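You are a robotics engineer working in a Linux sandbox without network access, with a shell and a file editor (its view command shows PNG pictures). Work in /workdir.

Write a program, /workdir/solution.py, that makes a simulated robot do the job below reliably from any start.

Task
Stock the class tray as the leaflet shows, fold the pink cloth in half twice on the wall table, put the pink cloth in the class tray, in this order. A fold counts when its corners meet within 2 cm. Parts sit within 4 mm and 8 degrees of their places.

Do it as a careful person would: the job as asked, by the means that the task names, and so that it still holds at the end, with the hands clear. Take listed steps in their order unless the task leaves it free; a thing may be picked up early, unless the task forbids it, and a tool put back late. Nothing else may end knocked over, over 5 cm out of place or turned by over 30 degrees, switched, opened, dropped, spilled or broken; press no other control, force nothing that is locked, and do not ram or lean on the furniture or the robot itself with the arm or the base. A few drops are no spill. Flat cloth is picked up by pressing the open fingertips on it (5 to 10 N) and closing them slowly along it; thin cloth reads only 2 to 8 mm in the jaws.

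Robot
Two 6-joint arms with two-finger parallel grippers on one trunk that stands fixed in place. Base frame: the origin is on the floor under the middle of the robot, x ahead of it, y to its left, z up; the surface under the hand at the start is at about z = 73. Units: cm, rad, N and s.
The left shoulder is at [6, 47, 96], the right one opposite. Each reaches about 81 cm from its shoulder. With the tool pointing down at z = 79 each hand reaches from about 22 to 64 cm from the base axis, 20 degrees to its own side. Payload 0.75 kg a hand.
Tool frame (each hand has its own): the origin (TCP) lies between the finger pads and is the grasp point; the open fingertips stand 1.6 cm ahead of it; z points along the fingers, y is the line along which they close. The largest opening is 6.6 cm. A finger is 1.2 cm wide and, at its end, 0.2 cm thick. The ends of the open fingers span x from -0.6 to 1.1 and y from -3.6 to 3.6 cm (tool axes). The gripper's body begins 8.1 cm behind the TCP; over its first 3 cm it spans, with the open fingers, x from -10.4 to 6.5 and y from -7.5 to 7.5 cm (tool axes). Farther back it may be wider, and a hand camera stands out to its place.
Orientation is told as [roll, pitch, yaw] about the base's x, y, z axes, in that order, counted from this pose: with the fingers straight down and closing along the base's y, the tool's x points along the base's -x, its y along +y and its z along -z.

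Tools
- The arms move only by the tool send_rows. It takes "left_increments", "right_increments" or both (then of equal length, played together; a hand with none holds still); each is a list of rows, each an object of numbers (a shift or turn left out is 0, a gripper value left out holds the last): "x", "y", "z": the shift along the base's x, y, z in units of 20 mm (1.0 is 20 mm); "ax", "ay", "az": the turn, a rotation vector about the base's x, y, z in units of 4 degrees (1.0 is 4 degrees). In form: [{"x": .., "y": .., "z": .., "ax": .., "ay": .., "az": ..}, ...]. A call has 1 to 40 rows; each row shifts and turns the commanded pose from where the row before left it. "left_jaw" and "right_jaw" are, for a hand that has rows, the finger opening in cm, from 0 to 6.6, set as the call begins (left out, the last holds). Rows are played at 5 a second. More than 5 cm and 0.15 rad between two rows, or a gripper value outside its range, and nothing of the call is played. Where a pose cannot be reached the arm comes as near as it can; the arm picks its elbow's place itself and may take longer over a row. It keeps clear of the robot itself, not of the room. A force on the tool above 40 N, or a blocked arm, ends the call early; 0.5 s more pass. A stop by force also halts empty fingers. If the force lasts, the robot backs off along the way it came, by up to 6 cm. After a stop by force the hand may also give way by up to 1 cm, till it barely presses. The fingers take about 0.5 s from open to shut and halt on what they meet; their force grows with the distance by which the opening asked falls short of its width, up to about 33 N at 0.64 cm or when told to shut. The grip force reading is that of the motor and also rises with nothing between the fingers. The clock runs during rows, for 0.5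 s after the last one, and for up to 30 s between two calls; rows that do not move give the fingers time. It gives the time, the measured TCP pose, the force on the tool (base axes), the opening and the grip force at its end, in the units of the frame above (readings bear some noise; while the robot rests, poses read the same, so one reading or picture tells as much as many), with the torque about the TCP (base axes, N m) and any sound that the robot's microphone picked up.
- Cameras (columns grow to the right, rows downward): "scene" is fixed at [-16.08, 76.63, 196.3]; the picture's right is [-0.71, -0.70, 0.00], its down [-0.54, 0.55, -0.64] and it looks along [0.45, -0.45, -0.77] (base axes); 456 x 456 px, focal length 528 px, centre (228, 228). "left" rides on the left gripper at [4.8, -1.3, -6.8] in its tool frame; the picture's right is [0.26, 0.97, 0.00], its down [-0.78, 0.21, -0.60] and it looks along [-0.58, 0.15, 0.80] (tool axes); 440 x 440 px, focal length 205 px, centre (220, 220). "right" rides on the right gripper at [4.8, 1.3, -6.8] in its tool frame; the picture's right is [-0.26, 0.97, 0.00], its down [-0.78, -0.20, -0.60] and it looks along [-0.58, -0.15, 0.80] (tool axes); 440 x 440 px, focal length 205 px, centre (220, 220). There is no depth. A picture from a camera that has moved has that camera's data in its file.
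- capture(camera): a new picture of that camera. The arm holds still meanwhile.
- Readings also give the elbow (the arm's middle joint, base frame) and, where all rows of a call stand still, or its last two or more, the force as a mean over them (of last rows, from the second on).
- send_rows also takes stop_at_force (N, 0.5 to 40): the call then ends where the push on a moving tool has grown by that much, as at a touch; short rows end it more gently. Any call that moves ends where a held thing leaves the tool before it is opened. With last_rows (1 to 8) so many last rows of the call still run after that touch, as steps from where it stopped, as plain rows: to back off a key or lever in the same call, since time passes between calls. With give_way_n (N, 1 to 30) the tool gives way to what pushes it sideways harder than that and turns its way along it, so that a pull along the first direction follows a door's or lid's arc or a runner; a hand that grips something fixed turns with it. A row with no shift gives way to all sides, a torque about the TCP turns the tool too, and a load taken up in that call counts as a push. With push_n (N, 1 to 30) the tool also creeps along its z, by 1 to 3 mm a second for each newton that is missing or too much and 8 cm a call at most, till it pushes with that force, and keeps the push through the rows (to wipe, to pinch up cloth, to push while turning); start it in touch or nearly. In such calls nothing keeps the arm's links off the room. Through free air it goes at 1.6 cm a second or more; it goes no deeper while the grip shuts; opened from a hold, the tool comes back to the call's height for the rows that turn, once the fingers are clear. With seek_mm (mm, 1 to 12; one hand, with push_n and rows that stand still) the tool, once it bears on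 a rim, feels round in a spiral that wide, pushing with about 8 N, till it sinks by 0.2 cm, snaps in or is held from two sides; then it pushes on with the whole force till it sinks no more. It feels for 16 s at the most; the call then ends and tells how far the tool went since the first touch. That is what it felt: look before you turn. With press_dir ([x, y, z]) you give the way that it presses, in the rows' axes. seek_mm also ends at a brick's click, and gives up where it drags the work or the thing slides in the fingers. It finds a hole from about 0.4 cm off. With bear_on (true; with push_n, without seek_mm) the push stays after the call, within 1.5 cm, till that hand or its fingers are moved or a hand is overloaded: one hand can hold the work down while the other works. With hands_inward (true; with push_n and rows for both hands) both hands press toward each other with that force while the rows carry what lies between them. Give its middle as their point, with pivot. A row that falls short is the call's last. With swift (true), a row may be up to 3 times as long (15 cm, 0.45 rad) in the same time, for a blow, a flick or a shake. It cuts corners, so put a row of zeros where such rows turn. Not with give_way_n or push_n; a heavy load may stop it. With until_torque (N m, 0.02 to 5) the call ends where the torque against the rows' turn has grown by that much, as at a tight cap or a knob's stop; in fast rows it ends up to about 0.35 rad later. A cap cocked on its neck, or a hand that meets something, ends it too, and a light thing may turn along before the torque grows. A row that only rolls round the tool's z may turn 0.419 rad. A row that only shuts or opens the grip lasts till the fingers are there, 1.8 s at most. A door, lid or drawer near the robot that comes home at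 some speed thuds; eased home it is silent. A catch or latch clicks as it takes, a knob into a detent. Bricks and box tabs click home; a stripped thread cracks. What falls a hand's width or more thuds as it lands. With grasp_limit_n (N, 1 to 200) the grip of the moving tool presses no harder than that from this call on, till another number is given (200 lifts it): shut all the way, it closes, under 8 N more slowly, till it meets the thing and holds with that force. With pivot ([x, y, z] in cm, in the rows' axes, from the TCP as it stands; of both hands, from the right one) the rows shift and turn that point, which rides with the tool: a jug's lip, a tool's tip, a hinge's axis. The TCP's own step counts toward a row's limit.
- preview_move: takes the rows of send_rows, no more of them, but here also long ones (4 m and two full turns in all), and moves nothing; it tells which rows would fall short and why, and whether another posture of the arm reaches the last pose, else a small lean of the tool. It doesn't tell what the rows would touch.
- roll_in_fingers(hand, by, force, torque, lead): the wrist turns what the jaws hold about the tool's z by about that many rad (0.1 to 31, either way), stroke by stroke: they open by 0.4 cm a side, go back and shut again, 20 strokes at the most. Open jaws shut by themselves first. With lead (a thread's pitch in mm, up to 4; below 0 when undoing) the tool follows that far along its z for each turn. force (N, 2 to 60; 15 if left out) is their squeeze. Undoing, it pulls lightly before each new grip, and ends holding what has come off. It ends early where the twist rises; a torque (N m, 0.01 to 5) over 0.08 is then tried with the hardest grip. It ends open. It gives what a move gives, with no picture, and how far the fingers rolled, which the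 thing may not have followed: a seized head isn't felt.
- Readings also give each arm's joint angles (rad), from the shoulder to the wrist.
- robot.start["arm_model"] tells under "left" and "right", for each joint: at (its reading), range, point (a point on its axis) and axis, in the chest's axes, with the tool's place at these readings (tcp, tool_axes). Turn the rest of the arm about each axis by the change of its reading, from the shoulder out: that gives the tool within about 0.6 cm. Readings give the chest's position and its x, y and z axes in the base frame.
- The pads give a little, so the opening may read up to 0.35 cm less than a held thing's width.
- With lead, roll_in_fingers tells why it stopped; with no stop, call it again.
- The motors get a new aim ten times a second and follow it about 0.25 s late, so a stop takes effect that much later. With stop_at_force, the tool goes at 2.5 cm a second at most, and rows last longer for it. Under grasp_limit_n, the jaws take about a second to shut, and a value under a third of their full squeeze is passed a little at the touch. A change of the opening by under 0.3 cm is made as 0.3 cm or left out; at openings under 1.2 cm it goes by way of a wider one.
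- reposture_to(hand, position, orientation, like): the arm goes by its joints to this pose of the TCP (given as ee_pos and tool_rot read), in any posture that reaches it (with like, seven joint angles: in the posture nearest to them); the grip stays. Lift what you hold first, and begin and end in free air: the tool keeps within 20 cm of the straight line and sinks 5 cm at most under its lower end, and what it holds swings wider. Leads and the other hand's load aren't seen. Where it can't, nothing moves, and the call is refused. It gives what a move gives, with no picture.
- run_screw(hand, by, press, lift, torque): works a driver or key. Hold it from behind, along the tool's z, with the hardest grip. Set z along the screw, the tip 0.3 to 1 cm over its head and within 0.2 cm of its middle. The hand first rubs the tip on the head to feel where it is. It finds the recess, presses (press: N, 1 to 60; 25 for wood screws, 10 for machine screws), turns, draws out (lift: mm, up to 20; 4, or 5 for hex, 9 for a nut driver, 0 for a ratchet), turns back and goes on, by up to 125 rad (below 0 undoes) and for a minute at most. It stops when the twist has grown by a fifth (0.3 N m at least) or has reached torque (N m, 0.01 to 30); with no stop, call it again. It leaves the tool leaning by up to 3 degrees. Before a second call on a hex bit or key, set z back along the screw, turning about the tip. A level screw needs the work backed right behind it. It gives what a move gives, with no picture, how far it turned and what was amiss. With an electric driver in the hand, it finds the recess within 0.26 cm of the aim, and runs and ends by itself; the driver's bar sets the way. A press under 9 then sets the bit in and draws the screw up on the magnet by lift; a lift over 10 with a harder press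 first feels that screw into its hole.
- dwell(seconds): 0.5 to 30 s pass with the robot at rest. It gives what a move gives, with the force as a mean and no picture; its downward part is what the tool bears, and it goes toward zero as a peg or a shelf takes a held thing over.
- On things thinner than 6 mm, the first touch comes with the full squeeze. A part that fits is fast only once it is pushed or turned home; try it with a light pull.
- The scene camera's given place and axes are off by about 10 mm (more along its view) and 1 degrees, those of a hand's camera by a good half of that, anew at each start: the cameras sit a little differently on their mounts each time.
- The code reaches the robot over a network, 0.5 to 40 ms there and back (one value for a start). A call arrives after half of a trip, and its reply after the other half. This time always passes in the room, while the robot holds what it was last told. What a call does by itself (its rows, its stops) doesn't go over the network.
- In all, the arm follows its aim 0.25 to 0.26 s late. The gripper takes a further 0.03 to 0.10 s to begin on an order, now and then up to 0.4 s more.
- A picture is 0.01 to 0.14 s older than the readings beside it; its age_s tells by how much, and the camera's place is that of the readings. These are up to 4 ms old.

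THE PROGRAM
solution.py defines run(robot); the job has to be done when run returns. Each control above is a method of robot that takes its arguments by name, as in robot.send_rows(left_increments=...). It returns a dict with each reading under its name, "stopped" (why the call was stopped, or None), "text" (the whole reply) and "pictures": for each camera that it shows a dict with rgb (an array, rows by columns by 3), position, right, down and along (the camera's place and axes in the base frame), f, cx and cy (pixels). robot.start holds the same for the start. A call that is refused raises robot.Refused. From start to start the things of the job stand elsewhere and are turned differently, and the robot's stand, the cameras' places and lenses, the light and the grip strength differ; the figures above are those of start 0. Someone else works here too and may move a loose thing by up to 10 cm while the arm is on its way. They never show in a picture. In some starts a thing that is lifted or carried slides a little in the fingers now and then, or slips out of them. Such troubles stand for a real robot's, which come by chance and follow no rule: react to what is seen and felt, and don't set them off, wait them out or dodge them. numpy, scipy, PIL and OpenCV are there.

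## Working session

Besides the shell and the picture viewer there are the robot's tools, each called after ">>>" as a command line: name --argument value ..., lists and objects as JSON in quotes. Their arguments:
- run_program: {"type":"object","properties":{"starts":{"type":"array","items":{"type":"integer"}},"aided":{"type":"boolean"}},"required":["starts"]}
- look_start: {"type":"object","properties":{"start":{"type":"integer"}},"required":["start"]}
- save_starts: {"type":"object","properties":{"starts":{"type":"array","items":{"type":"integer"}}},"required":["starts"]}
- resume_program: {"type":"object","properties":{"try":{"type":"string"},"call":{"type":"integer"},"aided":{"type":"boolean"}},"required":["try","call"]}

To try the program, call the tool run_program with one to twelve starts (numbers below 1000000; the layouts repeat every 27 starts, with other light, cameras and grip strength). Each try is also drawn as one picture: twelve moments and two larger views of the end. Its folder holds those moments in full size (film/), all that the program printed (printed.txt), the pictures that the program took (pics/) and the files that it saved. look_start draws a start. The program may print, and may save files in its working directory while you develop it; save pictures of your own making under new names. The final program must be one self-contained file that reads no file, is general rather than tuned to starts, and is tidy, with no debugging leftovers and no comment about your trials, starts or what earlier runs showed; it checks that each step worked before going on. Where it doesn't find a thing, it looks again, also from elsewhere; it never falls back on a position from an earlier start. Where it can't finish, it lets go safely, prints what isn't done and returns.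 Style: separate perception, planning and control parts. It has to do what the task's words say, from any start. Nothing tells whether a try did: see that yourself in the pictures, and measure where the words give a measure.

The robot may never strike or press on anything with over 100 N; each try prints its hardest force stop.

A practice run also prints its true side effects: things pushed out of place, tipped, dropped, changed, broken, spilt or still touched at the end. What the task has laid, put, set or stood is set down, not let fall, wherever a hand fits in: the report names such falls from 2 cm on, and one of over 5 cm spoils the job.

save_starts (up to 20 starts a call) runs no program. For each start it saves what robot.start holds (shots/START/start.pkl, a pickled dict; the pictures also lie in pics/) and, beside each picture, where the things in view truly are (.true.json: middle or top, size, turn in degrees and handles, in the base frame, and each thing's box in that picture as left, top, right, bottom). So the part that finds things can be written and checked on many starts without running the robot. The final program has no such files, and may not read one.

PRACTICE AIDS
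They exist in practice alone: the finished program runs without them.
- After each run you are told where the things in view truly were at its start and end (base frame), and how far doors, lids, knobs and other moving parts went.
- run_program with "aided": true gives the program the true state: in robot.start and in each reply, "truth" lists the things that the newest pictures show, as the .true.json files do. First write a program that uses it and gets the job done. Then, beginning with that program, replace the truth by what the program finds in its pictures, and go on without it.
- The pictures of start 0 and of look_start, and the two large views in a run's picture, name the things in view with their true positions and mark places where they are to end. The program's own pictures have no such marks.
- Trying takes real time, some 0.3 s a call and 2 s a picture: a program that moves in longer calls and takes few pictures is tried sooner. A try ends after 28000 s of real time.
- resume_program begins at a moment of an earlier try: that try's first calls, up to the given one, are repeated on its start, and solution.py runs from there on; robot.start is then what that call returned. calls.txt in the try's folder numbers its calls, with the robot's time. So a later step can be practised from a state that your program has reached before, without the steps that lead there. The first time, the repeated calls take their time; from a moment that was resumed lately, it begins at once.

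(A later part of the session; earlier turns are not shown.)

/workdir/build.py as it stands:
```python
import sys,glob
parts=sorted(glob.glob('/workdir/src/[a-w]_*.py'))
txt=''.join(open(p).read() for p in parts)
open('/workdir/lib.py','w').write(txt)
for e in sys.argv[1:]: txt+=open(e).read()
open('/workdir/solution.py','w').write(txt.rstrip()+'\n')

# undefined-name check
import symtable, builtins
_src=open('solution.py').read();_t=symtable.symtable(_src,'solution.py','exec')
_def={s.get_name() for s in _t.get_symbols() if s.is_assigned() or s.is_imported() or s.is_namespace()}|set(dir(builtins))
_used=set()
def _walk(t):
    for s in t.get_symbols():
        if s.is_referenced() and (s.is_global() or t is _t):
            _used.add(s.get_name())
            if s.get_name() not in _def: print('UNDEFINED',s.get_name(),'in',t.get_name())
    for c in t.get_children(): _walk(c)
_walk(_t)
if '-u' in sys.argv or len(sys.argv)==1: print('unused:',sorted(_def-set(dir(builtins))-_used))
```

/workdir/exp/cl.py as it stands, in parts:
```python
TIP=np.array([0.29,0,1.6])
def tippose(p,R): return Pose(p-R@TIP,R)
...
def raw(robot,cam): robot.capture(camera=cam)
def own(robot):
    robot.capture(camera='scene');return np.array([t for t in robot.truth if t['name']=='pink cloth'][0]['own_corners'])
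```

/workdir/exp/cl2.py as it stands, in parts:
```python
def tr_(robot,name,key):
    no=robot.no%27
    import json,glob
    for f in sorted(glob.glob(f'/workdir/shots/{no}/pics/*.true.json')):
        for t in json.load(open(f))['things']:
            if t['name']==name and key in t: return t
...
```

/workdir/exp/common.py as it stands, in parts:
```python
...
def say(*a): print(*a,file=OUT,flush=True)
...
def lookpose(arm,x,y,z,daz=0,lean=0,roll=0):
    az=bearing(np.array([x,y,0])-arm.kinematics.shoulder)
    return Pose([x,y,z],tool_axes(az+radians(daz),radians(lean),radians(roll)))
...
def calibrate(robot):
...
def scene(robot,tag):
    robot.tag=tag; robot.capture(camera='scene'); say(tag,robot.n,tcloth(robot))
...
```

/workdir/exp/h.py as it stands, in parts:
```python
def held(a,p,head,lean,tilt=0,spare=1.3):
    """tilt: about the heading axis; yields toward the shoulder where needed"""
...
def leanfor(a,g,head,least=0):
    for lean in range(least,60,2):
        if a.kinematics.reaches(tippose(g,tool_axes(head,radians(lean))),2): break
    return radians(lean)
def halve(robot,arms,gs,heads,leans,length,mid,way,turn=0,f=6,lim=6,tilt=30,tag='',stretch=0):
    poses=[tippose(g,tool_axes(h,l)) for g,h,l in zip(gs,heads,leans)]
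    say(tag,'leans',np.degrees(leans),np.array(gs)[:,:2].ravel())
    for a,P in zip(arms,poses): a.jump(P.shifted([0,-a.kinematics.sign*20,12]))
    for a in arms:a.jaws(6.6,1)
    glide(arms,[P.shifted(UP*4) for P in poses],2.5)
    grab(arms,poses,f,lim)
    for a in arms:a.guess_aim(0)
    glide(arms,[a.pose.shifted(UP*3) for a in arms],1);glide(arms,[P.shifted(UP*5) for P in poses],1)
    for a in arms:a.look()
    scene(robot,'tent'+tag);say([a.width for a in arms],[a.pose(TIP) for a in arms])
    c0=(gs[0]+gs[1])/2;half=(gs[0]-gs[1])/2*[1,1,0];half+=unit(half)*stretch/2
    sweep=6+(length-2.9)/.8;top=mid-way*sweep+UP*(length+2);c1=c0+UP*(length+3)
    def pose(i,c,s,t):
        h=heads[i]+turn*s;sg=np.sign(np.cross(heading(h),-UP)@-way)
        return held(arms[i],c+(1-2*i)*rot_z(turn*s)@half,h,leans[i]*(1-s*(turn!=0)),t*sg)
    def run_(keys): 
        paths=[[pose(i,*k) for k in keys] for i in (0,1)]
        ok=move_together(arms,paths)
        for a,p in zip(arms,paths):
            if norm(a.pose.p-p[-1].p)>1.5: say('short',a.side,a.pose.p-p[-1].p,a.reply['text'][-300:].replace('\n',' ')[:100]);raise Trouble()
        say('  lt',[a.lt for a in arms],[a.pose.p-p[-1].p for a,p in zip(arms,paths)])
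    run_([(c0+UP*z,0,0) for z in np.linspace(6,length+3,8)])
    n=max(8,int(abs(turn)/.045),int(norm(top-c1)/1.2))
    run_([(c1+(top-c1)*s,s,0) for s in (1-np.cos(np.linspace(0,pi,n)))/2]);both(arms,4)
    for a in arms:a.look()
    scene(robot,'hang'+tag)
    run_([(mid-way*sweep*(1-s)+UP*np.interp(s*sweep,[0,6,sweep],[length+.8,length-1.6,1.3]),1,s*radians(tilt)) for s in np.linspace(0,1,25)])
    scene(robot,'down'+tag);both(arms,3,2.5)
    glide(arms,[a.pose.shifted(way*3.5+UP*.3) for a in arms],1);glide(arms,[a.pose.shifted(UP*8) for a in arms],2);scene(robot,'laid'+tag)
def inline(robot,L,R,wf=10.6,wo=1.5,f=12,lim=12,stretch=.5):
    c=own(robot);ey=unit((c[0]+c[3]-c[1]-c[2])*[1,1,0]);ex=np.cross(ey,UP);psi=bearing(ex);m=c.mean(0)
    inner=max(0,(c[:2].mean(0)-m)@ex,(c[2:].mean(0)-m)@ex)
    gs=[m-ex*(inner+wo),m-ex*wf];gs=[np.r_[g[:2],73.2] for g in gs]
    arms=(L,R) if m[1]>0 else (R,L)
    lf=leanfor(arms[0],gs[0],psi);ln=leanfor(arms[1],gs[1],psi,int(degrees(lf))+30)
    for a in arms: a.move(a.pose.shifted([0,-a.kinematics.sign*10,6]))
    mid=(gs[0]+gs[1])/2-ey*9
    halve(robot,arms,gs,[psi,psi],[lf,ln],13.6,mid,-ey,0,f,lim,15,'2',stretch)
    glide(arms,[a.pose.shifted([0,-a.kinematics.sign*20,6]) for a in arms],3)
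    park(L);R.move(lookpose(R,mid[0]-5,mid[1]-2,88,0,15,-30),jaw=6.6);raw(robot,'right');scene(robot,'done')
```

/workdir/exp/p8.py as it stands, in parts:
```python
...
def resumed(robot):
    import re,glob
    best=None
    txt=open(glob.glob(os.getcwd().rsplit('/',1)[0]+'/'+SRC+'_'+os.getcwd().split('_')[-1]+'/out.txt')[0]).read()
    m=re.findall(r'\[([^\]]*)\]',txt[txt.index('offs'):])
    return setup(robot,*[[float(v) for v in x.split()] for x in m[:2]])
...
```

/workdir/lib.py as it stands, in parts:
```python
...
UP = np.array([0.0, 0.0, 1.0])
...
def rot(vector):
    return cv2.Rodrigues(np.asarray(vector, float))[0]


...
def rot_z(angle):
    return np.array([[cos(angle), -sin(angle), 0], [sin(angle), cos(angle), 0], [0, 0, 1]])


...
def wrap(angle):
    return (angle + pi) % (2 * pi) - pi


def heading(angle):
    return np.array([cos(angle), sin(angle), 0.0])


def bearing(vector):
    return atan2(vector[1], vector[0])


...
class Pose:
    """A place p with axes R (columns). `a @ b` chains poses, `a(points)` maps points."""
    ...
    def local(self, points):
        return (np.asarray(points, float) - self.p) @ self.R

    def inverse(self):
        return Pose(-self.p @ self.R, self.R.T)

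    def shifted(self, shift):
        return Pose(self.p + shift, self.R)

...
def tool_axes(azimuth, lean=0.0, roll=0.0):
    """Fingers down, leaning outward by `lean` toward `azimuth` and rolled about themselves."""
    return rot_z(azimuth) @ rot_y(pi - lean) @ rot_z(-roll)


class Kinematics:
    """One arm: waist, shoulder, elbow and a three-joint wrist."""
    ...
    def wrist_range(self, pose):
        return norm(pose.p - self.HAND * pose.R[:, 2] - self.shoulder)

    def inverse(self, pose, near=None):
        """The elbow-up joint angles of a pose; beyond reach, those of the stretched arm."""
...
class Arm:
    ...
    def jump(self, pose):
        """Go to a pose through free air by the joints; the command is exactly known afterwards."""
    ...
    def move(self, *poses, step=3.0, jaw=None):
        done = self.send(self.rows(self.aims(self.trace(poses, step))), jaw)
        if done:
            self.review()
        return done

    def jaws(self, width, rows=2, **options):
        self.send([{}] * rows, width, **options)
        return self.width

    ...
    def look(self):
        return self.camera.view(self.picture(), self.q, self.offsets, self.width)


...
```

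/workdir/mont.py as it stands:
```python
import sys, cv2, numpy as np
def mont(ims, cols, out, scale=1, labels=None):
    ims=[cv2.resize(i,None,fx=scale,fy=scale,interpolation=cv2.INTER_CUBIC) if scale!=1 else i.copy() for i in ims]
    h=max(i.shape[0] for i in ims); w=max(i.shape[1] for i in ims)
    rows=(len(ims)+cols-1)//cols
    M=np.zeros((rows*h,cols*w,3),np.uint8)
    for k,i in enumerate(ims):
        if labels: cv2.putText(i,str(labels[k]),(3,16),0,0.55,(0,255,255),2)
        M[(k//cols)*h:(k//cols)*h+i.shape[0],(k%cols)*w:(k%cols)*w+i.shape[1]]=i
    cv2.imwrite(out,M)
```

```bash
cd /workdir; python - <<'E'
s=open('exp/h.py').read()
s=s.replace("tag='',stretch=0):","tag='',stretch=0,rise=0):")
s=s.replace("return held(arms[i],c+(1-2*i)*rot_z(turn*s)@half,","return held(arms[i],c+UP*rise*i*s+(1-2*i)*rot_z(turn*s)@half,")
s=s.replace("""    for a in arms:a.look()
    scene(robot,'tent'+tag);say""","    say").replace("""    for a in arms:a.look()
    scene(robot,'hang'+tag)
""","").replace("scene(robot,'down'+tag);both","both")
s=s[:s.index('def inline')]
open('exp/h.py','w').write(s)
E
cat > exp/p19.py <<'E'
SRC='042'
def go(robot):
    no=int(os.getcwd().split('start')[-1]);robot.no=no%27
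    tt=tr_(robot,'class tray','centre');ty=wrap(2*radians(tt['yaw']+90))/2;ex=heading(ty);ey=np.cross(UP,ex);tc=np.array(tt['centre'])*[1,1,0]+UP*73
    robot.T=T=Pose(tc,rot_z(ty));edge=tr_(robot,'wall table','top')['top'][0]-22.85
    if robot.start['t']>5: L,R=resumed(robot)
    else:
        L,R,c=calibrate(robot);NL,NR,FR,FL=c;yaw=bearing(FL+FR-NL-NR);cx=heading(yaw);cy=np.cross(UP,cx)
        gs=[(NL+FL)/2-cy*2.2,(NR+FR)/2+cy*2.2];hs=[yaw-pi/2,yaw+pi/2]
        u=-13.0
        while min(T([u,v,0])[0] for v in (10,40))<max(edge,31.5)+3.5 and u<-7.5:u+=.25
        halve(robot,(L,R),gs,hs,[leanfor(a,g,h) for a,g,h in zip((L,R),gs,hs)],10.85,T([u,11.5-3.5+16.4,.1]),-ex,ty-yaw,tilt=35,stretch=-.5,rise=2)
        say('resume',robot.n,'u',u)
    rimgrip(robot,L,R,T,ty)
def loc(robot):
    c=robot.T.local(own(robot));return c
def fm(c): return ' | '.join(' '.join(f'{v:.1f}' for v in p) for p in c)+f" spread {norm(c[:,None]-c,axis=2).max():.1f}"
def rimgrip(robot,L,R,T,ty,tilt=45,w=5):
    ex,ey=T.R[:,0],T.R[:,1]
    c=loc(robot);say('laid',fm(c));u=c[1:3,0].mean()-6.2
    def Q(v,z,t,local=TIP,du=0):
        A=rot(ex*radians(t))@tool_axes(ty);return Pose(T([u+du,v,z])-A@local,A)
    low=lambda w:[.29,-w/2,1.6]
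    R.jump(Q(2,11,tilt));R.jaws(w,1);raw(robot,'right')
    p=T([u,15.3,.3]);lean=leanfor(L,p,ty-pi/2,25);P=tippose(p,tool_axes(ty-pi/2,lean));L.jump(P.shifted(UP*8+ey*2));say('lean',degrees(lean))
    L.move(P.shifted(UP*3),jaw=6.6);L.move(P.shifted(UP*.4),step=.8)
    R.move(Q(4.5,4,tilt,low(w)));R.move(Q(5,1.2,tilt,low(w)),step=1);raw(robot,'right');raw(robot,'left');c=loc(robot);say('low',T.local(L.pose(TIP)),T.local(R.pose(low(w))),fm(c),robot.n)
    R.move(Q(8,1.0,tilt,low(w)),Q(10.3,1.2,tilt,low(w)),step=.7);raw(robot,'right');say('in',T.local(R.pose(low(w))))
    R.move(Q(10.5,2.6,tilt,low(w)),step=.7)
    for ww,z in ((3,2.8),(1.5,2.9),(0,3.0)):R.move(Q(10.7,z,tilt,low(ww)),jaw=ww,step=1)
    R.jaws(0,4);raw(robot,'right');say('shut',R.width,fm(loc(robot)),robot.n)
    L.move(L.pose.shifted(UP*4+ey*3),step=1.5);g=T([u,11,0]);L.move(lookpose(L,g[0]-4,g[1]+28,88,0,25,0),jaw=6.6)
    R.move(Q(11.5,6,45),Q(13.5,10,45),Q(17,13,45),step=1.2);raw(robot,'right');raw(robot,'left');c=loc(robot);say('apex',R.width,T.local(R.pose(TIP)),fm(c),robot.n)
    left=(c[0]+c[3])/2;av=left[1];du=left[0]-6.2-u;t=45
    R.move(Q(av-16,13,t,du=du/2),Q(av-12,11,t,du=du),Q(av-8,6,t,du=du),step=1.2);raw(robot,'left')
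    stop=av-6
    R.move(Q(stop,2.4,t,du=du),step=1);raw(robot,'left');raw(robot,'right');say('down',T.local(R.pose(TIP)),fm(loc(robot)),robot.n)
    for w in (2,5):R.move(Q(stop,2.4,t,low(w),du),jaw=w,step=1)
    say('open',fm(loc(robot)))
    R.move(Q(stop+5.5,2.0,t,low(5),du),step=1);R.move(R.pose.shifted(UP*8-ey*1));g=T([u+du,av-10,0]);R.move(lookpose(R,g[0]-3,g[1]-2,86,0,10,-40),jaw=6.6);raw(robot,'right');say('done',fm(loc(robot)))
E
python build.py exp/common.py exp/cl.py exp/cl2.py exp/p8.py exp/h.py exp/p19.py
```

```text
(no output)
```

>>> run_program --starts '[0,1,7,13]' --aided true

```text
start 0: the program ran to its end; ended at 124 s after 97 calls; force stops 0; side effects: none; picture: runs/042_start0/film.png
truly, at the start (base frame, cm): class tray middle [53.4, -29.7, 76.4], turned -93.0 degrees; ribbon spool middle [43.7, 37.9, 74.5], turned 152.0 degrees; ribbon spool middle [48.1, 51.1, 74.2], turned -62.0 degrees; ribbon spool middle [45.3, 25.8, 73.9], turned 90.0 degrees; ribbon spool middle [36.4, 48.5, 74.4], turned -161.0 degrees; ribbon spool middle [73.2, 49.2, 73.9], turned -35.0 degrees; stamen tube middle [35.3, 34.2, 76.4], turned -33.0 degrees; stamen tube middle [38.0, 26.5, 73.9], turned 175.0 degrees; stamen tube middle [51.9, 33.8, 77.0], turned -110.0 degrees; stamen tube middle [72.5, 34.0, 76.4], turned -66.0 degrees; tint pot middle [57.7, 36.3, 75.7], turned -70.0 degrees; tint pot middle [59.5, 43.9, 75.7], turned 123.0 degrees; pink cloth middle [49.1, 2.8, 73.1], its own corners [[35.4, 19.5, 73.1], [35.0, -13.7, 73.1], [62.6, -13.5, 73.1], [63.2, 18.7, 73.1]], 98% lying open; wall table top [56.0, 5.0, 73.0], turned -90.0 degrees; class tray top [47.6, -29.4, 73.5], turned -93.0 degrees
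truly, at the end (base frame, cm): class tray middle [53.3, -29.7, 76.4], turned -93.0 degrees; ribbon spool middle [43.7, 37.9, 74.5], turned 152.0 degrees; ribbon spool middle [48.1, 51.1, 74.2], turned -62.0 degrees; ribbon spool middle [45.3, 25.8, 73.9], turned 90.0 degrees; ribbon spool middle [36.4, 48.5, 74.4], turned -161.0 degrees; ribbon spool middle [73.2, 49.2, 73.9], turned -35.0 degrees; stamen tube middle [35.3, 34.2, 76.4], turned -33.0 degrees; stamen tube middle [38.0, 26.5, 73.9], turned 175.0 degrees; stamen tube middle [51.9, 33.8, 77.0], turned -110.0 degrees; stamen tube middle [72.5, 34.0, 76.4], turned -66.0 degrees; tint pot middle [57.7, 36.3, 75.7], turned -70.0 degrees; tint pot middle [59.5, 43.9, 75.7], turned 123.0 degrees; pink cloth middle [47.5, 0.4, 73.6], its own corners [[53.3, 11.5, 73.1], [57.5, -6.5, 73.2], [52.8, 8.2, 74.3], [53.4, 10.9, 73.1]], 33% lying open; wall table top [56.0, 5.0, 73.0], turned -90.0 degrees; class tray top [47.6, -29.5, 73.5], turned -93.0 degrees; leaflet middle [72.6, 7.3, 87.7], turned -88.0 degrees

start 1: the program ran to its end; ended at 87 s after 61 calls; force stops 0; side effects: none; picture: runs/042_start1/film.png
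truly, at the start (base frame, cm): class tray middle [58.3, -30.8, 76.4], turned -88.0 degrees; ribbon spool middle [35.8, 43.5, 74.3], turned 88.0 degrees; ribbon spool middle [53.8, 51.9, 73.9], turned 106.0 degrees; ribbon spool middle [40.4, 51.0, 74.2], turned -170.0 degrees; ribbon spool middle [48.6, 32.9, 74.5], turned -166.0 degrees; ribbon spool middle [40.9, 26.0, 73.9], turned -171.0 degrees; stamen tube middle [75.9, 39.3, 76.4], turned 57.0 degrees; stamen tube middle [56.9, 26.5, 73.9], turned 169.0 degrees; stamen tube middle [60.5, 52.0, 76.4], turned 2.0 degrees; stamen tube middle [47.2, 26.2, 76.4], turned -57.0 degrees; tint pot middle [74.5, 48.4, 75.1], turned 117.0 degrees; tint pot middle [53.3, 39.5, 75.7], turned 139.0 degrees; pink cloth middle [51.6, 3.7, 73.1], its own corners [[36.9, 19.6, 73.1], [38.5, -13.7, 73.1], [66.3, -11.8, 73.4], [64.8, 20.3, 73.1]], 100% lying open; wall table top [56.0, 5.0, 73.0], turned -90.0 degrees; class tray top [52.6, -31.0, 73.5], turned -88.0 degrees; parts board middle [52.2, 39.5, 74.1], turned -90.0 degrees
truly, at the end (base frame, cm): class tray middle [58.3, -30.8, 76.4], turned -88.0 degrees; ribbon spool middle [35.8, 43.5, 74.3], turned 88.0 degrees; ribbon spool middle [53.8, 51.9, 73.9], turned 106.0 degrees; ribbon spool middle [40.4, 51.0, 74.2], turned -170.0 degrees; ribbon spool middle [48.6, 32.9, 74.5], turned -166.0 degrees; ribbon spool middle [40.9, 26.0, 73.9], turned -171.0 degrees; stamen tube middle [75.9, 39.3, 76.4], turned 57.0 degrees; stamen tube middle [56.9, 26.5, 73.9], turned 169.0 degrees; stamen tube middle [60.5, 52.0, 76.4], turned 2.0 degrees; stamen tube middle [36.1, 14.8, 73.9], turned 23.0 degrees; tint pot middle [74.5, 48.4, 75.1], turned 117.0 degrees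; tint pot middle [53.3, 39.5, 75.7], turned 139.0 degrees; pink cloth middle [50.0, -7.6, 73.6], its own corners [[55.1, 9.5, 73.1], [55.6, -22.8, 73.6], [55.8, -23.9, 73.6], [58.2, 8.3, 73.1]], 52% lying open; wall table top [56.0, 5.0, 73.0], turned -90.0 degrees; class tray top [52.6, -31.0, 73.5], turned -88.0 degrees; leaflet middle [72.0, 7.3, 87.7], turned -90.0 degrees

start 7: the program ran to its end; ended at 124 s after 97 calls; force stops 0; side effects: none; picture: runs/042_start7/film.png
truly, at the start (base frame, cm): class tray middle [54.5, -26.7, 76.4], turned -91.0 degrees; ribbon spool middle [42.5, 40.8, 74.5], turned -166.0 degrees; ribbon spool middle [68.8, 44.5, 73.9], turned -164.0 degrees; ribbon spool middle [32.8, 49.5, 74.5], turned 48.0 degrees; ribbon spool middle [31.1, 57.0, 73.9], turned -33.0 degrees; ribbon spool middle [52.8, 47.0, 74.5], turned -5.0 degrees; stamen tube middle [53.0, 30.0, 76.4], turned -48.0 degrees; stamen tube middle [38.2, 56.5, 76.4], turned -63.0 degrees; stamen tube middle [51.9, 41.3, 77.0], turned -133.0 degrees; stamen tube middle [69.1, 54.1, 76.4], turned -60.0 degrees; tint pot middle [43.9, 56.0, 75.1], turned -10.0 degrees; tint pot middle [46.6, 31.4, 74.3], turned 5.0 degrees; pink cloth middle [42.4, 10.4, 73.1], its own corners [[28.1, 26.6, 73.1], [28.8, -6.6, 73.1], [56.5, -5.4, 73.1], [56.0, 26.7, 73.1]], 98% lying open; wall table top [51.1, 10.0, 73.0], turned -90.0 degrees; class tray top [48.8, -26.6, 73.5], turned -91.0 degrees; parts board middle [47.2, 44.5, 74.1], turned -90.0 degrees
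truly, at the end (base frame, cm): class tray middle [54.5, -26.7, 76.4], turned -91.0 degrees; ribbon spool middle [42.5, 40.8, 74.5], turned -166.0 degrees; ribbon spool middle [68.8, 44.5, 73.9], turned -164.0 degrees; ribbon spool middle [32.8, 49.5, 74.5], turned 48.0 degrees; ribbon spool middle [31.1, 57.0, 73.9], turned -33.0 degrees; ribbon spool middle [52.8, 47.0, 74.5], turned -5.0 degrees; stamen tube middle [53.0, 30.0, 76.4], turned -48.0 degrees; stamen tube middle [38.2, 56.5, 76.4], turned -63.0 degrees; stamen tube middle [51.9, 41.3, 77.0], turned -133.0 degrees; stamen tube middle [69.1, 54.1, 76.4], turned -60.0 degrees; tint pot middle [43.9, 56.0, 75.1], turned -10.0 degrees; tint pot middle [46.6, 31.4, 74.3], turned 5.0 degrees; pink cloth middle [46.8, 3.2, 73.8], its own corners [[52.8, 14.8, 73.1], [46.9, -7.8, 73.1], [49.3, 4.2, 75.8], [53.1, 14.2, 73.1]], 31% lying open; wall table top [51.1, 10.0, 73.0], turned -90.0 degrees; class tray top [48.8, -26.6, 73.5], turned -91.0 degrees; leaflet middle [67.4, 8.0, 87.7], turned -88.0 degrees

start 13: the program ran to its end; ended at 127 s after 97 calls; force stops 0; side effects: none; picture: runs/042_start13/film.png
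truly, at the start (base frame, cm): class tray middle [49.8, -35.0, 76.4], turned -93.0 degrees; ribbon spool middle [53.2, 26.9, 74.5], turned -4.0 degrees; ribbon spool middle [38.9, 22.3, 73.9], turned 3.0 degrees; ribbon spool middle [31.1, 46.6, 73.9], turned 155.0 degrees; ribbon spool middle [31.3, 27.0, 74.4], turned 111.0 degrees; ribbon spool middle [33.9, 35.4, 74.5], turned -179.0 degrees; stamen tube middle [39.1, 35.0, 77.0], turned 158.0 degrees; stamen tube middle [41.8, 42.7, 77.0], turned -175.0 degrees; stamen tube middle [48.2, 41.3, 77.0], turned -66.0 degrees; stamen tube middle [67.5, 32.1, 76.4], turned -87.0 degrees; tint pot middle [69.3, 43.5, 75.1], turned -131.0 degrees; tint pot middle [65.2, 28.9, 74.3], turned 94.0 degrees; pink cloth middle [42.9, -2.8, 73.1], its own corners [[29.1, 13.8, 73.1], [28.8, -19.4, 73.1], [56.5, -19.0, 73.1], [56.9, 13.1, 73.1]], 100% lying open; wall table top [51.0, 0.0, 73.0], turned -90.0 degrees; class tray top [44.1, -34.7, 73.5], turned -93.0 degrees; parts board middle [47.2, 34.5, 74.1], turned -90.0 degrees
truly, at the end (base frame, cm): class tray middle [49.8, -35.0, 76.4], turned -93.0 degrees; ribbon spool middle [53.2, 26.9, 74.5], turned -4.0 degrees; ribbon spool middle [38.9, 22.3, 73.9], turned 3.0 degrees; ribbon spool middle [31.1, 46.6, 73.9], turned 155.0 degrees; ribbon spool middle [31.3, 27.0, 74.4], turned 111.0 degrees; ribbon spool middle [33.9, 35.4, 74.5], turned -179.0 degrees; stamen tube middle [39.1, 35.0, 77.0], turned 158.0 degrees; stamen tube middle [41.8, 42.7, 77.0], turned -175.0 degrees; stamen tube middle [67.5, 32.1, 76.4], turned -87.0 degrees; tint pot middle [69.3, 43.5, 75.1], turned -131.0 degrees; tint pot middle [65.2, 28.9, 74.3], turned 94.0 degrees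; pink cloth middle [42.6, -10.3, 73.6], its own corners [[49.9, 6.0, 73.1], [47.5, -26.1, 73.6], [47.7, -26.0, 73.9], [50.0, 5.5, 73.1]], 46% lying open; wall table top [51.0, 0.0, 73.0], turned -90.0 degrees; class tray top [44.1, -34.7, 73.5], turned -93.0 degrees; leaflet middle [68.0, 2.1, 87.7], turned -91.0 degrees; parts board middle [47.2, 34.5, 74.1], turned -90.0 degrees
```

```bash
cd /workdir; for s in 0 1 7 13; do echo == $s; tail -n +2 runs/042_start$s/out.txt | cut -c1-220; done; python - <<'E'
import cv2,glob,os
from mont import mont
fs=[]
for s in (0,7,13):
    ps=sorted(glob.glob(f'runs/042_start{s}/pics/*.png'),key=lambda f:int(os.path.basename(f).split('_')[0]))
    ps=[p for p in ps if 'scene' not in p]
    fs+=ps[-11:-6]
mont([cv2.imread(f) for f in fs],5,'v/m.png',.8,[f.split('/')[1][9:]+':'+os.path.basename(f)[:-4] for f in fs])
E
```

```text
== 0
 leans [0. 0.] [ 49.18  16.77  48.79 -11.57]
grab [10.6, 9.7] [0.28, 0.25] [0.22, 0.25] [array([0.14, 0.34, 0.  ]), array([ 0.43,  0.05, -0.06])] [0.0, -0.2]
[0.22, 0.25] [array([49.39, 16.65, 78.35]), array([ 48.7 , -11.33,  78.33])]
  lt [array([0., 0.]), array([ 0., -0.])] [array([-0.46, -0.07, -0.08]), array([-0.06,  0.21,  0.02])]
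  lt [array([ 3.49, 20.33]), array([ 0.17, -1.13])] [array([ 0.24,  0.05, -0.53]), array([-0.09, -0.02,  0.07])]
  lt [array([ 0., 35.]), array([  0., -35.])] [array([-0.33,  0.09,  0.06]), array([-0.09,  0.23,  0.05])]
laid 56 53.2 11.6 73.1 | 51.3 -20.9 73.6 | 51.2 -20.9 74.0 | 53.3 11.0 73.1 top 77.0 open 0.45 spread 32.6
resume 56 u -13.0
laid -2.4 41.2 0.1 | -2.6 8.7 0.6 | -2.7 8.7 1.0 | -2.2 40.6 0.1 spread 32.6
lean 59.00000000000001
low [-8.74 16.42  4.15] [-8.8   5.02  1.1 ] -2.4 41.2 0.1 | -2.6 8.7 0.6 | -2.7 8.7 1.0 | -2.2 40.6 0.1 spread 32.6 68
in [-8.71 10.27  1.16]
shut 0.15 -2.4 41.2 0.1 | -2.6 8.7 0.6 | -3.3 8.7 1.0 | -2.2 40.6 0.1 spread 32.6 77
apex 0.15 [-8.64 16.83 13.04] -2.4 41.1 0.1 | -1.6 8.7 2.3 | -8.2 13.5 9.1 | -2.2 40.5 0.1 spread 32.5 83
down [-8.37 34.72  2.36] -2.4 41.1 0.1 | 2.6 23.1 0.2 | -3.1 32.0 0.4 | -2.1 40.5 0.1 spread 18.7 89
open -2.4 41.1 0.1 | 2.9 23.4 0.2 | -2.3 37.7 1.3 | -2.2 40.5 0.1 spread 18.5
done -2.3 41.1 0.1 | 2.9 23.4 0.2 | -2.6 37.8 1.3 | -2.1 40.5 0.1 spread 18.5
== 1
 leans [0. 2.] [ 50.55  18.04  52.   -10.6 ]
grab [11.4, 12.6] [0.22, 0.29] [0.22, 0.29] [array([-0.07, -0.  ,  0.18]), array([-0.02,  0.38,  0.05])] [0.6, -0.5]
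[0.22, 0.27] [array([50.68, 18.06, 78.23]), array([ 51.99, -10.82,  77.91])]
  lt [array([0., 0.]), array([ 2.41, -2.26])] [array([ 0.01, -0.08, -0.04]), array([-0.15, -0.3 , -0.43])]
  lt [array([ 5.35, 25.81]), array([ 1.09, -9.68])] [array([-0.22,  0.23, -0.58]), array([-0.1 , -0.18, -0.2 ])]
  lt [array([ 0., 35.]), array([  0., -35.])] [array([0.14, 0.07, 0.34]), array([-0.17, -0.11, -0.29])]
laid 56 55.1 9.5 73.1 | 55.6 -22.8 73.6 | 55.8 -23.9 73.6 | 58.2 8.3 73.1 top 76.8 open 0.52 spread 33.4
resume 56 u -13.0
laid -1.8 40.4 0.1 | -2.4 8.1 0.6 | -2.3 7.0 0.6 | 1.3 39.1 0.1 spread 33.4
mp
    self.take(self.robot.reposture_to(hand=self.side, position=goal.p.tolist(), orientation=orientation.tolist(),
              ~~~~~~~~~~~~~~~~~~~~~~~^^^^^^^^^^^^^^^^^^^^^^^^^^^^^^^^^^^^^^^^^^^^^^^^^^^^^^^^^^^^^^^^^^^^^^^^^^^^
                                      like=np.insert(aim, 2, 0.0).tolist()))
                                      ^^^^^^^^^^^^^^^^^^^^^^^^^^^^^^^^^^^^^
  File "solution.py", line 634, in call
    r=getattr(s.r,name)(**k); s.n+=1
           ~~~~~~~~~~~~^^
Refused: it found no way there; nothing moved

== 7
 leans [0. 0.] [42.75 24.23 42.68 -4.37]
grab [10.6, 11.3] [0.58, 0.29] [0.54, 0.25] [array([ 0.26, -0.01,  0.16]), array([0.47, 0.2 , 0.11])] [0.1, -0.1]
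[0.22, 0.22] [array([42.73, 24.2 , 78.09]), array([42.63, -4.2 , 78.1 ])]
  lt [array([0., 0.]), array([ 0., -0.])] [array([-0.02, -0.06,  0.03]), array([-0.03,  0.1 ,  0.01])]
  lt [array([ 2.46, 14.69]), array([ 1.06, -6.79])] [array([-0.06, -0.05,  0.03]), array([0.04, 0.07, 0.24])]
  lt [array([ 0., 35.]), array([  0., -35.])] [array([ 0.03,  0.01, -0.03]), array([-0.12,  0.01,  0.03])]
laid 56 52.8 14.8 73.1 | 50.0 -16.1 74.2 | 52.7 -17.3 75.2 | 53.1 14.3 73.1 top 76.5 open 0.45 spread 32.2
resume 56 u -13.0
laid -2.4 41.5 0.1 | -4.7 10.5 1.2 | -2.0 9.4 2.2 | -2.1 41.0 0.1 spread 32.2
lean 59.00000000000001
low [-9.42 15.22  1.29] [-9.59  4.94  1.15] -2.4 41.5 0.1 | -4.7 10.5 1.2 | -2.0 9.2 2.1 | -2.1 41.0 0.1 spread 32.4 68
in [-9.63 10.17  1.17]
shut 0.18 -2.4 41.5 0.1 | -4.7 10.1 2.1 | -1.9 9.8 4.2 | -2.1 40.9 0.1 spread 32.0 77
apex 0.18 [-9.57 16.9  12.91] -2.4 41.5 0.1 | -4.2 10.1 2.2 | -7.3 12.3 10.0 | -2.1 40.9 0.1 spread 31.5 83
down [-8.31 35.07  2.46] -2.4 41.5 0.1 | -7.7 18.8 0.1 | -6.4 31.0 0.2 | -2.1 40.9 0.1 spread 23.3 89
open -2.4 41.5 0.1 | -7.9 18.8 0.1 | -6.3 30.9 1.4 | -2.1 40.9 0.1 spread 23.4
done -2.4 41.5 0.1 | -7.9 18.8 0.1 | -5.7 30.8 2.8 | -2.1 40.9 0.1 spread 23.4
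== 13
 leans [0. 0.] [ 43.27  11.17  42.79 -17.51]
grab [11.0, 10.7] [0.28, 0.24] [0.24, 0.2] [array([0.05, 0.06, 0.36]), array([ 0.08,  0.33, -0.05])] [-0.0, -0.1]
[0.24, 0.2] [array([43.57, 10.95, 78.51]), array([ 42.79, -17.65,  78.17])]
  lt [array([0., 0.]), array([ 0., -0.])] [array([-0.05, -0.01, -0.05]), array([-0.14, -0.15, -0.37])]
  lt [array([ 4.74, 22.42]), array([ 0., -0.])] [array([-0.41,  0.3 , -1.1 ]), array([ 0.17, -0.14,  0.03])]
  lt [array([ 0., 35.]), array([  0., -35.])] [array([ 0.07, -0.12,  0.79]), array([ 0.01, -0.03,  0.23])]
laid 56 49.9 6.0 73.1 | 47.5 -26.5 73.6 | 47.7 -26.4 73.9 | 50.0 5.5 73.1 top 77.1 open 0.47 spread 32.6
resume 56 u -13.0
laid -2.0 40.9 0.1 | -2.7 8.4 0.6 | -2.5 8.5 0.9 | -1.9 40.5 0.1 spread 32.6
lean 59.00000000000001
low [-8.3  17.57  7.32] [-8.69  4.89  1.3 ] -2.0 40.9 0.1 | -2.7 8.4 0.6 | -2.5 8.5 0.9 | -1.9 40.5 0.1 spread 32.6 68
in [-8.61 10.18  1.08]
shut 0.0 -2.0 40.9 0.1 | -2.8 8.8 0.6 | -2.6 8.9 0.9 | -1.9 40.5 0.1 spread 32.2 77
apex 0.0 [-8.82 16.87 12.91] -2.0 40.9 0.1 | -2.8 8.8 0.6 | -2.6 8.9 0.9 | -1.9 40.5 0.1 spread 32.2 83
down [-8.13 34.73  2.39] -2.0 40.9 0.1 | -2.8 8.8 0.6 | -2.6 8.9 0.9 | -1.9 40.5 0.1 spread 32.2 89
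open -2.0 40.9 0.1 | -2.8 8.8 0.6 | -2.6 8.9 0.9 | -1.9 40.5 0.1 spread 32.2
done -2.0 40.9 0.1 | -2.8 8.8 0.6 | -2.6 8.9 0.9 | -1.9 40.5 0.1 spread 32.2
```

View /workdir/v/m.png

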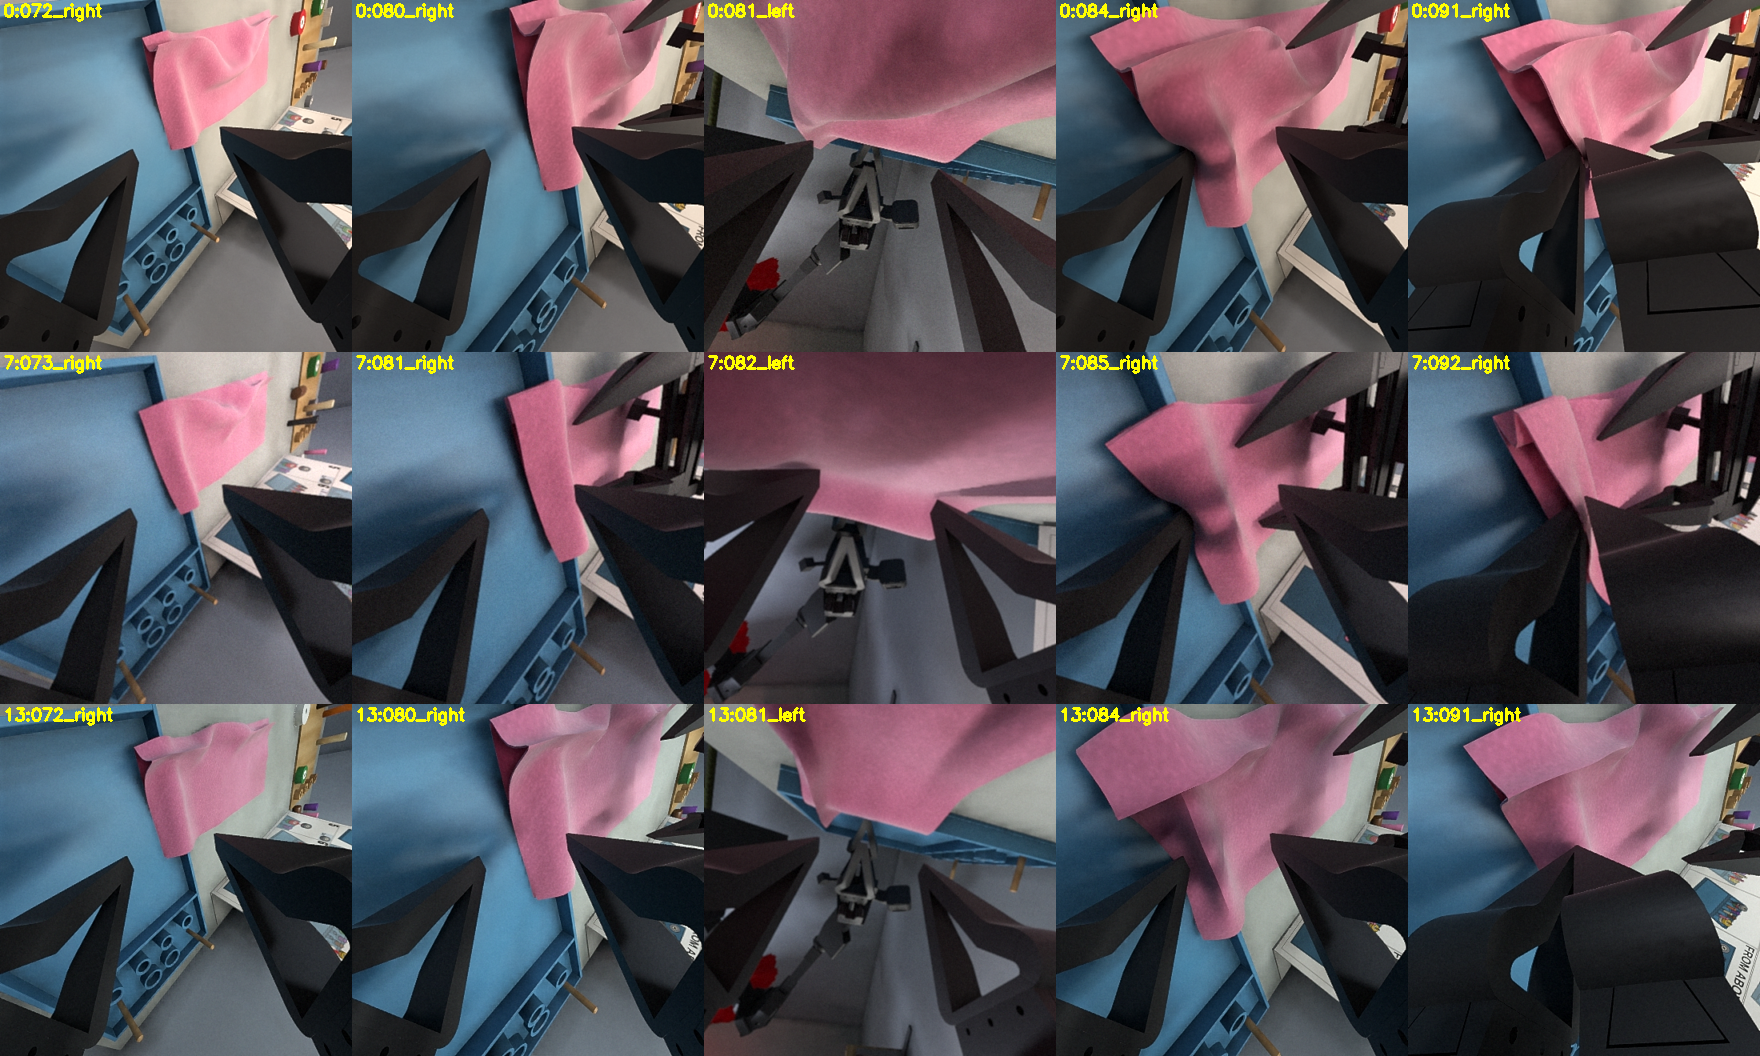

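```bash
cd /workdir; cat exp/fold6.py | cut -c1-260; echo; cat exp/p15.py | cut -c1-260; for d in runs/01[89]* runs/02[0-8]*; do echo $d $(grep -h -E '^(done|laid2|end)' $d/out.txt | tail -1 | cut -c1-130); done
```

```text
def at(p,R,local): return Pose(p-R@np.array(local),R)
def run(robot):
    robot=Rec(robot)
    try: go(robot)
    finally: save()
def shut(arms,force):
    both(arms,3,push_n=force,press_dir=[0,0,-1]);level(arms,force)
    both(arms,14,0,push_n=force,press_dir=[0,0,-1],grasp_limit_n=6);both(arms,2,0,grasp_limit_n=200)
def go(robot):
    robot.no=no=startno(robot);say(no)
    L,R,c=calibrate(robot);arms=(L,R)
    NL,NR,FR,FL=c;yaw=bearing(FL+FR-NL-NR);ex=heading(yaw);ey=np.cross(UP,ex);w,f=6.6,5
    n={0:2,4:3,1:1,3:2}.get(no,2)
    poses=[]
    for a,s in((L,1),(R,-1)):
        g=((NL+FL)/2 if s>0 else (NR+FR)/2)-s*ey*2.5
        P=holdpose(a,g,yaw-s*pi/2,ex,0)
        a.move(P.shifted(UP*10));poses.append(P)
        a.move(P.shifted(UP*2),jaw=w);a.move(P.shifted(UP*.4),step=1)
    for k in range(n):
        shut(arms,f)
        for a in arms:a.guess_aim();a.look()
        say('shut',[(a.pose.p-P.p,a.width) for a,P in zip(arms,poses)],tcloth(robot))
        if k<n-1:
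            glide(arms,[P.shifted(UP*.8) for P in poses],1);both(arms,5,6.6)
            for a in arms:a.look()
            say('open',tcloth(robot))
    c=own(robot);d=(27.7-np.mean([norm(c[0]-c[3]),norm(c[1]-c[2])]))/2;say('depth',d,robot.n);hang=13.85-d+.3
    tt=tr_(robot,'class tray','centre');rim=tt['centre'][1]+11.5
    ex=heading(0);ey=np.cross(UP,ex);span=norm((L.pose(TIP)-R.pose(TIP))[:2])-.2
    mid=np.array([39+d,max(rim+4+16.6,0),73.1]);end=[mid+ey*span/2,mid-ey*span/2];way=-ex;heads=[-pi/2,pi/2];drag=3;length=hang
    glide(arms,[a.pose.shifted(UP*(73+length+3-a.pose(TIP)[2])) for a in arms])
    A=[holdpose(a,e-way*(length+drag)+UP*(length+3),h,way,0) for a,e,h in zip(arms,end,heads)]
    B=[holdpose(a,e+UP*1.0,h,way,radians(45)) for a,e,h in zip(arms,end,heads)]
    glide(arms,A);both(arms,4)
    paths=[]
    for e,Pa,Pb in zip(end,A,B):
        path=[]
        for s in np.linspace(0,1,25)[1:]:
            q=s*(length+drag);z=np.interp(q,[0,1.5,4.5,length+drag],[length+1.5,length-1.2,length-2.8,1.0])
            path.append(tippose(e-way*(length+drag-q)+UP*z,Pa.toward(Pb,s).R))
        paths.append(path)
    move_together(arms,paths);L.jaws(2,3);L.move(L.pose.shifted(ey*4.5),step=1);L.move(L.pose.shifted(UP*10+ey*3))
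    L.move(lookpose(L,34,mid[1]+22,92,0,10,40),jaw=6.6);raw(robot,'left');raw(robot,'right');say('laid',robot.n,tcloth(robot))
    R0=R.pose.R;x=mid[0];y=end[1][1]
    def Q(y,z,roll,yaw=0,tilt=45): return tippose(np.array([x,y,73+z]),rot_z(radians(yaw))@rot([0,radians(45-tilt),0])@R0@rot_z(-radians(roll)))
    target=max(rim+5.5+16,5);pull=max(0,mid[1]+16.65-target)
    R.move(Q(y+.5,5,20),Q(y-pull+2,7,35),step=1.2);raw(robot,'left');c=own(robot);av=(c[0,1]+c[3,1])/2;say('pulled',pull,tcloth(robot))
    m=av-16.65+.6;r=16.65-2.5-.6
    R.move(*[Q(m-r*cos(radians(t)),1+.85*r*sin(radians(t)),t,0,45+15*sin(radians(t))) for t in(50,70,90)],step=1.2);raw(robot,'left');raw(robot,'right');say('apex',tcloth(robot),R.pose.R[:,0])
    R.move(*[Q(m-r*cos(radians(t)),1+.85*r*sin(radians(t)),t,0,45+15*sin(radians(t))) for t in(110,130,150)],step=1.2);raw(robot,'left');say('150',tcloth(robot))
    R.move(Q(m+r,1.3,180),step=1.2);raw(robot,'left');say('down',tcloth(robot),R.pose(TIP))
    R.jaws(1.5,3);R.move(R.pose.shifted(ey*2-ex*5+UP*3),step=1);R.move(R.pose.shifted(UP*8-ey*5));raw(robot,'left');scene(robot,'done')

SRC='032'
def reachp(a,g,psi):
    for lean in range(0,50,3):
        P=tippose(g,tool_axes(psi,radians(lean)))
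        if a.kinematics.reaches(P,1.2): return P,lean
def go(robot):
    L,R=resumed(robot);no=int(os.getcwd().split('start')[-1])
    tee(robot,L,R,*{0:(2.5,68,6),1:(2.5,68,6),4:(2,68,6),7:(2,68,6)}.get(no))
def tee(robot,L,R,tab,tilt,h):
    c=own(robot);ey=unit((c[0]+c[3]-c[1]-c[2])*[1,1,0]);ex=np.cross(ey,UP);psi=bearing(ex);sg=1 if SRC=='022' else -1
    end=c[1:3].mean(0);end=end+ey*((c[1:3]-end)@ey).max()
    g=end+sg*ex*6.0+ey*(3.3+tab);g[2]=73.2
    def Q(d,z,t,lean=0,local=TIP,side=0):
        T=rot(ex*radians(t))@tool_axes(psi,radians(lean));return Pose(g+ey*d+ex*side+UP*(z-.2)-T@local,T)
    low=lambda w:[.29,-w/2,1.6]
    R.jump(Q(-14,13,50));R.jaws(6.6,1)
    P,l0=reachp(L,g,psi);L.jump(P.shifted(UP*8));say('lean',l0)
    grab([L],[P],12,12,6.6);L.guess_aim(0);side=(L.pose(TIP)-g)@ex;d0=(L.pose(TIP)-g)@ey
    L.move(Q(d0,3,0,l0,side=side),step=1);say('4',L.width,L.pose(TIP)-g,tcloth(robot))
    L.move(Q(d0+4,h,-tilt,l0*.7,side=side),step=1.5);L.move(Q(d0+4,h,-tilt,l0*.7,side=side));dl=(L.pose(TIP)-g)@ey;h=L.pose(TIP)[2]-73
    R.move(Q(dl-7,h,tilt,0,TIP,side),jaw=5.5);R.move(Q(dl-6.5,h-1.5,tilt,0,TIP,side),step=1);raw(robot,'right');say('up',L.width,L.pose(TIP)-g,R.pose(TIP)-g,tcloth(robot))
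    R.move(Q(dl-1.2,h-1.2,tilt,0,TIP,side),step=1);raw(robot,'right')
    R.jaws(0,6);say('shut',R.width,robot.n);raw(robot,'right')
    L.jaws(3,3);R.move(Q(dl-6,4,55,side=side),step=1);L.move(Q(dl+6,h+4,-tilt+10,l0*.7,side=side),step=1.5);L.move(lookpose(L,g[0]-6,g[1]+28,88,0,25,40),jaw=6.6);raw(robot,'right')
    R.move(Q(-8,4,50,side=side),Q(-10,6,45,side=side),step=1.2);raw(robot,'right');say('back',tcloth(robot))
    R.move(Q(-8,13,45,side=side),step=1.2);raw(robot,'right');raw(robot,'left');c=own(robot);say('apex',R.width,tcloth(robot),robot.n)
    left=(c[0]+c[3])/2;av=(left-g)@ey;side=(left-g)@ex+sg*6.0
    for t in range(35,70,3):
        if R.kinematics.reaches(Q(av-2,2,t,side=side),1.0): break
    say('left end',av,side,'tilt',t)
    R.move(Q(av-16,13,t,side=side),Q(av-12,11,t,side=side),Q(av-7,6,t,side=side),step=1.2)
    R.move(Q(av-4.5,2.2,t,side=side),step=1);raw(robot,'left');say('down',R.pose(TIP)-g,tcloth(robot),robot.n)
    for w in (1.5,3):R.move(Q(av-4.5,2.2,t,0,low(w),side),jaw=w,step=1)
    R.move(R.pose.shifted(ey*3.5-UP*.3),step=1);R.move(R.pose.shifted(UP*8-ey*1));raw(robot,'left');scene(robot,'done')
runs/018_start0 done 82 32.8 6.4 73.1 | 45.4 5.6 74.3 | 38.7 7.5 73.5 | 42.3 11.2 73.1 top 79.8 open 0.29 spread 12.7
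runs/018_start1 done 71 45.7 7.5 73.1 | 50.8 4.1 74.6 | 49.7 5.6 73.1 | 45.8 7.0 73.1 top 75.6 open 0.28 spread 6.3
runs/018_start4 done 93 49.6 5.9 73.1 | 50.2 3.9 73.7 | 51.3 3.6 73.1 | 49.6 6.5 73.4 top 76.7 open 0.26 spread 3.4
runs/019_start1 done 28 54.1 17.0 73.1 | 43.7 -3.9 74.2 | 47.5 10.0 73.5 | 54.2 16.6 73.1 top 76.4 open 0.32 spread 23.4
runs/020_start1
runs/021_start0 done 85 52.4 17.0 73.1 | 50.8 19.7 74.2 | 47.8 19.2 73.1 | 52.6 16.7 73.1 top 77.2 open 0.22 spread 5.4
runs/021_start1 done 85 52.2 16.2 73.1 | 49.2 14.9 73.3 | 47.4 17.5 73.1 | 52.8 15.0 73.1 top 78.4 open 0.23 spread 6.0
runs/021_start4 done 85 51.6 17.5 73.1 | 48.9 15.5 73.7 | 44.6 16.9 73.3 | 52.1 16.4 73.1 top 76.1 open 0.24 spread 7.5
runs/022_start0
runs/022_start1
runs/022_start4
runs/022_start7
runs/023_start0 done 38.1 4.8 73.1 | 43.4 0.4 73.1 | 37.0 3.8 73.1 | 39.6 4.3 73.1 top 78.8 open 0.19 spread 7.2
runs/024_start7 done 40.9 4.8 73.1 | 48.6 -3.8 73.2 | 50.3 -0.1 73.1 | 41.9 1.8 73.0 top 77.6 open 0.2 spread 11.5
runs/025_start0 done 34.2 0.1 73.1 | 34.5 -6.8 73.1 | 34.9 -6.2 73.1 | 36.5 1.6 73.2 top 75.4 open 0.27 spread 8.6
runs/026_start4 done 39.3 2.4 73.1 | 41.7 -5.4 73.1 | 42.7 -5.2 73.1 | 40.5 2.2 73.1 top 76.2 open 0.27 spread 8.3
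runs/027_start0 done 33.7 -0.5 73.1 | 38.5 -6.2 73.1 | 34.8 -4.2 73.1 | 35.8 0.7 73.2 top 77.3 open 0.25 spread 7.5
runs/028_start4 done 39.6 2.9 73.1 | 43.7 -4.9 73.2 | 43.9 -4.9 73.1 | 42.7 3.8 73.1 top 76.6 open 0.28 spread 8.9
```

```bash
cd /workdir; cat > t3.py <<'E'
from lib import *
np.set_printoptions(precision=2,suppress=True)
TIP=np.array([0.29,0,1.6])
def tippose(p,R): return Pose(p-R@TIP,R)
L=Kinematics('left');R=Kinematics('right')
for yl in (10,20):
  for roll0 in (0,pi):
    q=None
    print('yl',yl,'roll0',roll0)
    for p,lean,r,yaw in (((41,yl-8,81.5),70,0,0),((43,yl-10,84),65,.5,0),((45,yl-10,86),60,1,0),((45,yl-2,74),50,1,0)):
        for sg in (1,-1):
            A=tool_axes(radians(-90+yaw),radians(lean),roll0+sg*r*pi/2)
            up0=-A[:,0] if roll0==0 else A[:,0]
            if up0[0]<1e-6:
                P=tippose(np.array(p),A);q=L.inverse(P,q);print('  ',sg,up0,q,round(L.wrist_range(P),1));break
q=None
for p,h,lean in (((36,-14,74.3),-90,0),((39,-12,80),-90,0),((43,-9,85),-60,0),((46,-3,89),0,0),((44,4,91),50,20),((40,9,92),90,35),((36,16,76),90,45)):
    P=tippose(np.array(p),tool_axes(radians(h),radians(lean)));q=R.inverse(P,q);print(q,round(R.wrist_range(P),1))
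E
python t3.py
```

```text
yl 10 roll0 0
   1 [ 0.   -0.34  0.94] [ 0.62  0.77  1.74  1.87  0.93 -2.5 ] 43.5
   -1 [-0.71 -0.3   0.64] [ 0.64  0.73  1.61  1.68  0.82 -3.03] 46.0
   -1 [-1. -0.  0.] [ 0.63  0.71  1.51 -1.7  -0.78 -0.42] 48.0
   -1 [-1. -0.  0.] [ 0.53  0.84  1.64 -1.71 -0.73 -0.65] 45.5
yl 10 roll0 3.141592653589793
   1 [-0.   -0.34  0.94] [0.61 0.78 1.74 1.88 0.94 0.63] 43.4
   -1 [-0.71 -0.3   0.64] [0.63 0.75 1.6  1.67 0.82 0.11] 46.3
   -1 [-1. -0. -0.] [ 0.62  0.72  1.48  1.43  0.79 -0.4 ] 48.4
   -1 [-1. -0. -0.] [ 0.52  0.85  1.61  1.41  0.74 -0.63] 46.0
yl 20 roll0 0
   1 [ 0.   -0.34  0.94] [ 0.4   0.69  1.96  1.75  1.07 -2.61] 38.6
   -1 [-0.71 -0.3   0.64] [ 0.44  0.62  1.86 -1.51 -0.96 -0.04] 40.8
   -1 [-1. -0.  0.] [ 0.44  0.58  1.77 -1.69 -0.91 -0.61] 42.8
   -1 [-1. -0.  0.] [ 0.31  0.77  1.83 -1.75 -0.83 -0.84] 41.5
yl 20 roll0 3.141592653589793
   1 [-0.   -0.34  0.94] [0.4  0.7  1.95 1.75 1.08 0.51] 38.6
   -1 [-0.71 -0.3   0.64] [ 0.44  0.64  1.84  1.62  0.97 -0.04] 41.2
   -1 [-1. -0. -0.] [ 0.44  0.59  1.74  1.43  0.91 -0.6 ] 43.4
   -1 [-1. -0. -0.] [ 0.31  0.78  1.8   1.37  0.84 -0.82] 42.0
[0.83 0.64 1.69 0.   0.81 2.4 ] 44.4
[0.81 0.62 1.5  0.   1.03 2.38] 48.2
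[0.79 0.71 1.14 0.   1.29 1.84] 54.0
[0.83 1.13 0.21 0.   1.8  0.83] 61.4
[ 0.94  0.85  0.71 -0.02  1.23  0.07] 58.6
[ 0.91  0.8   0.87  0.43  1.01 -0.8 ] 57.2
[ 1.01  1.1   0.91  0.77  0.57 -1.11] 56.7
```

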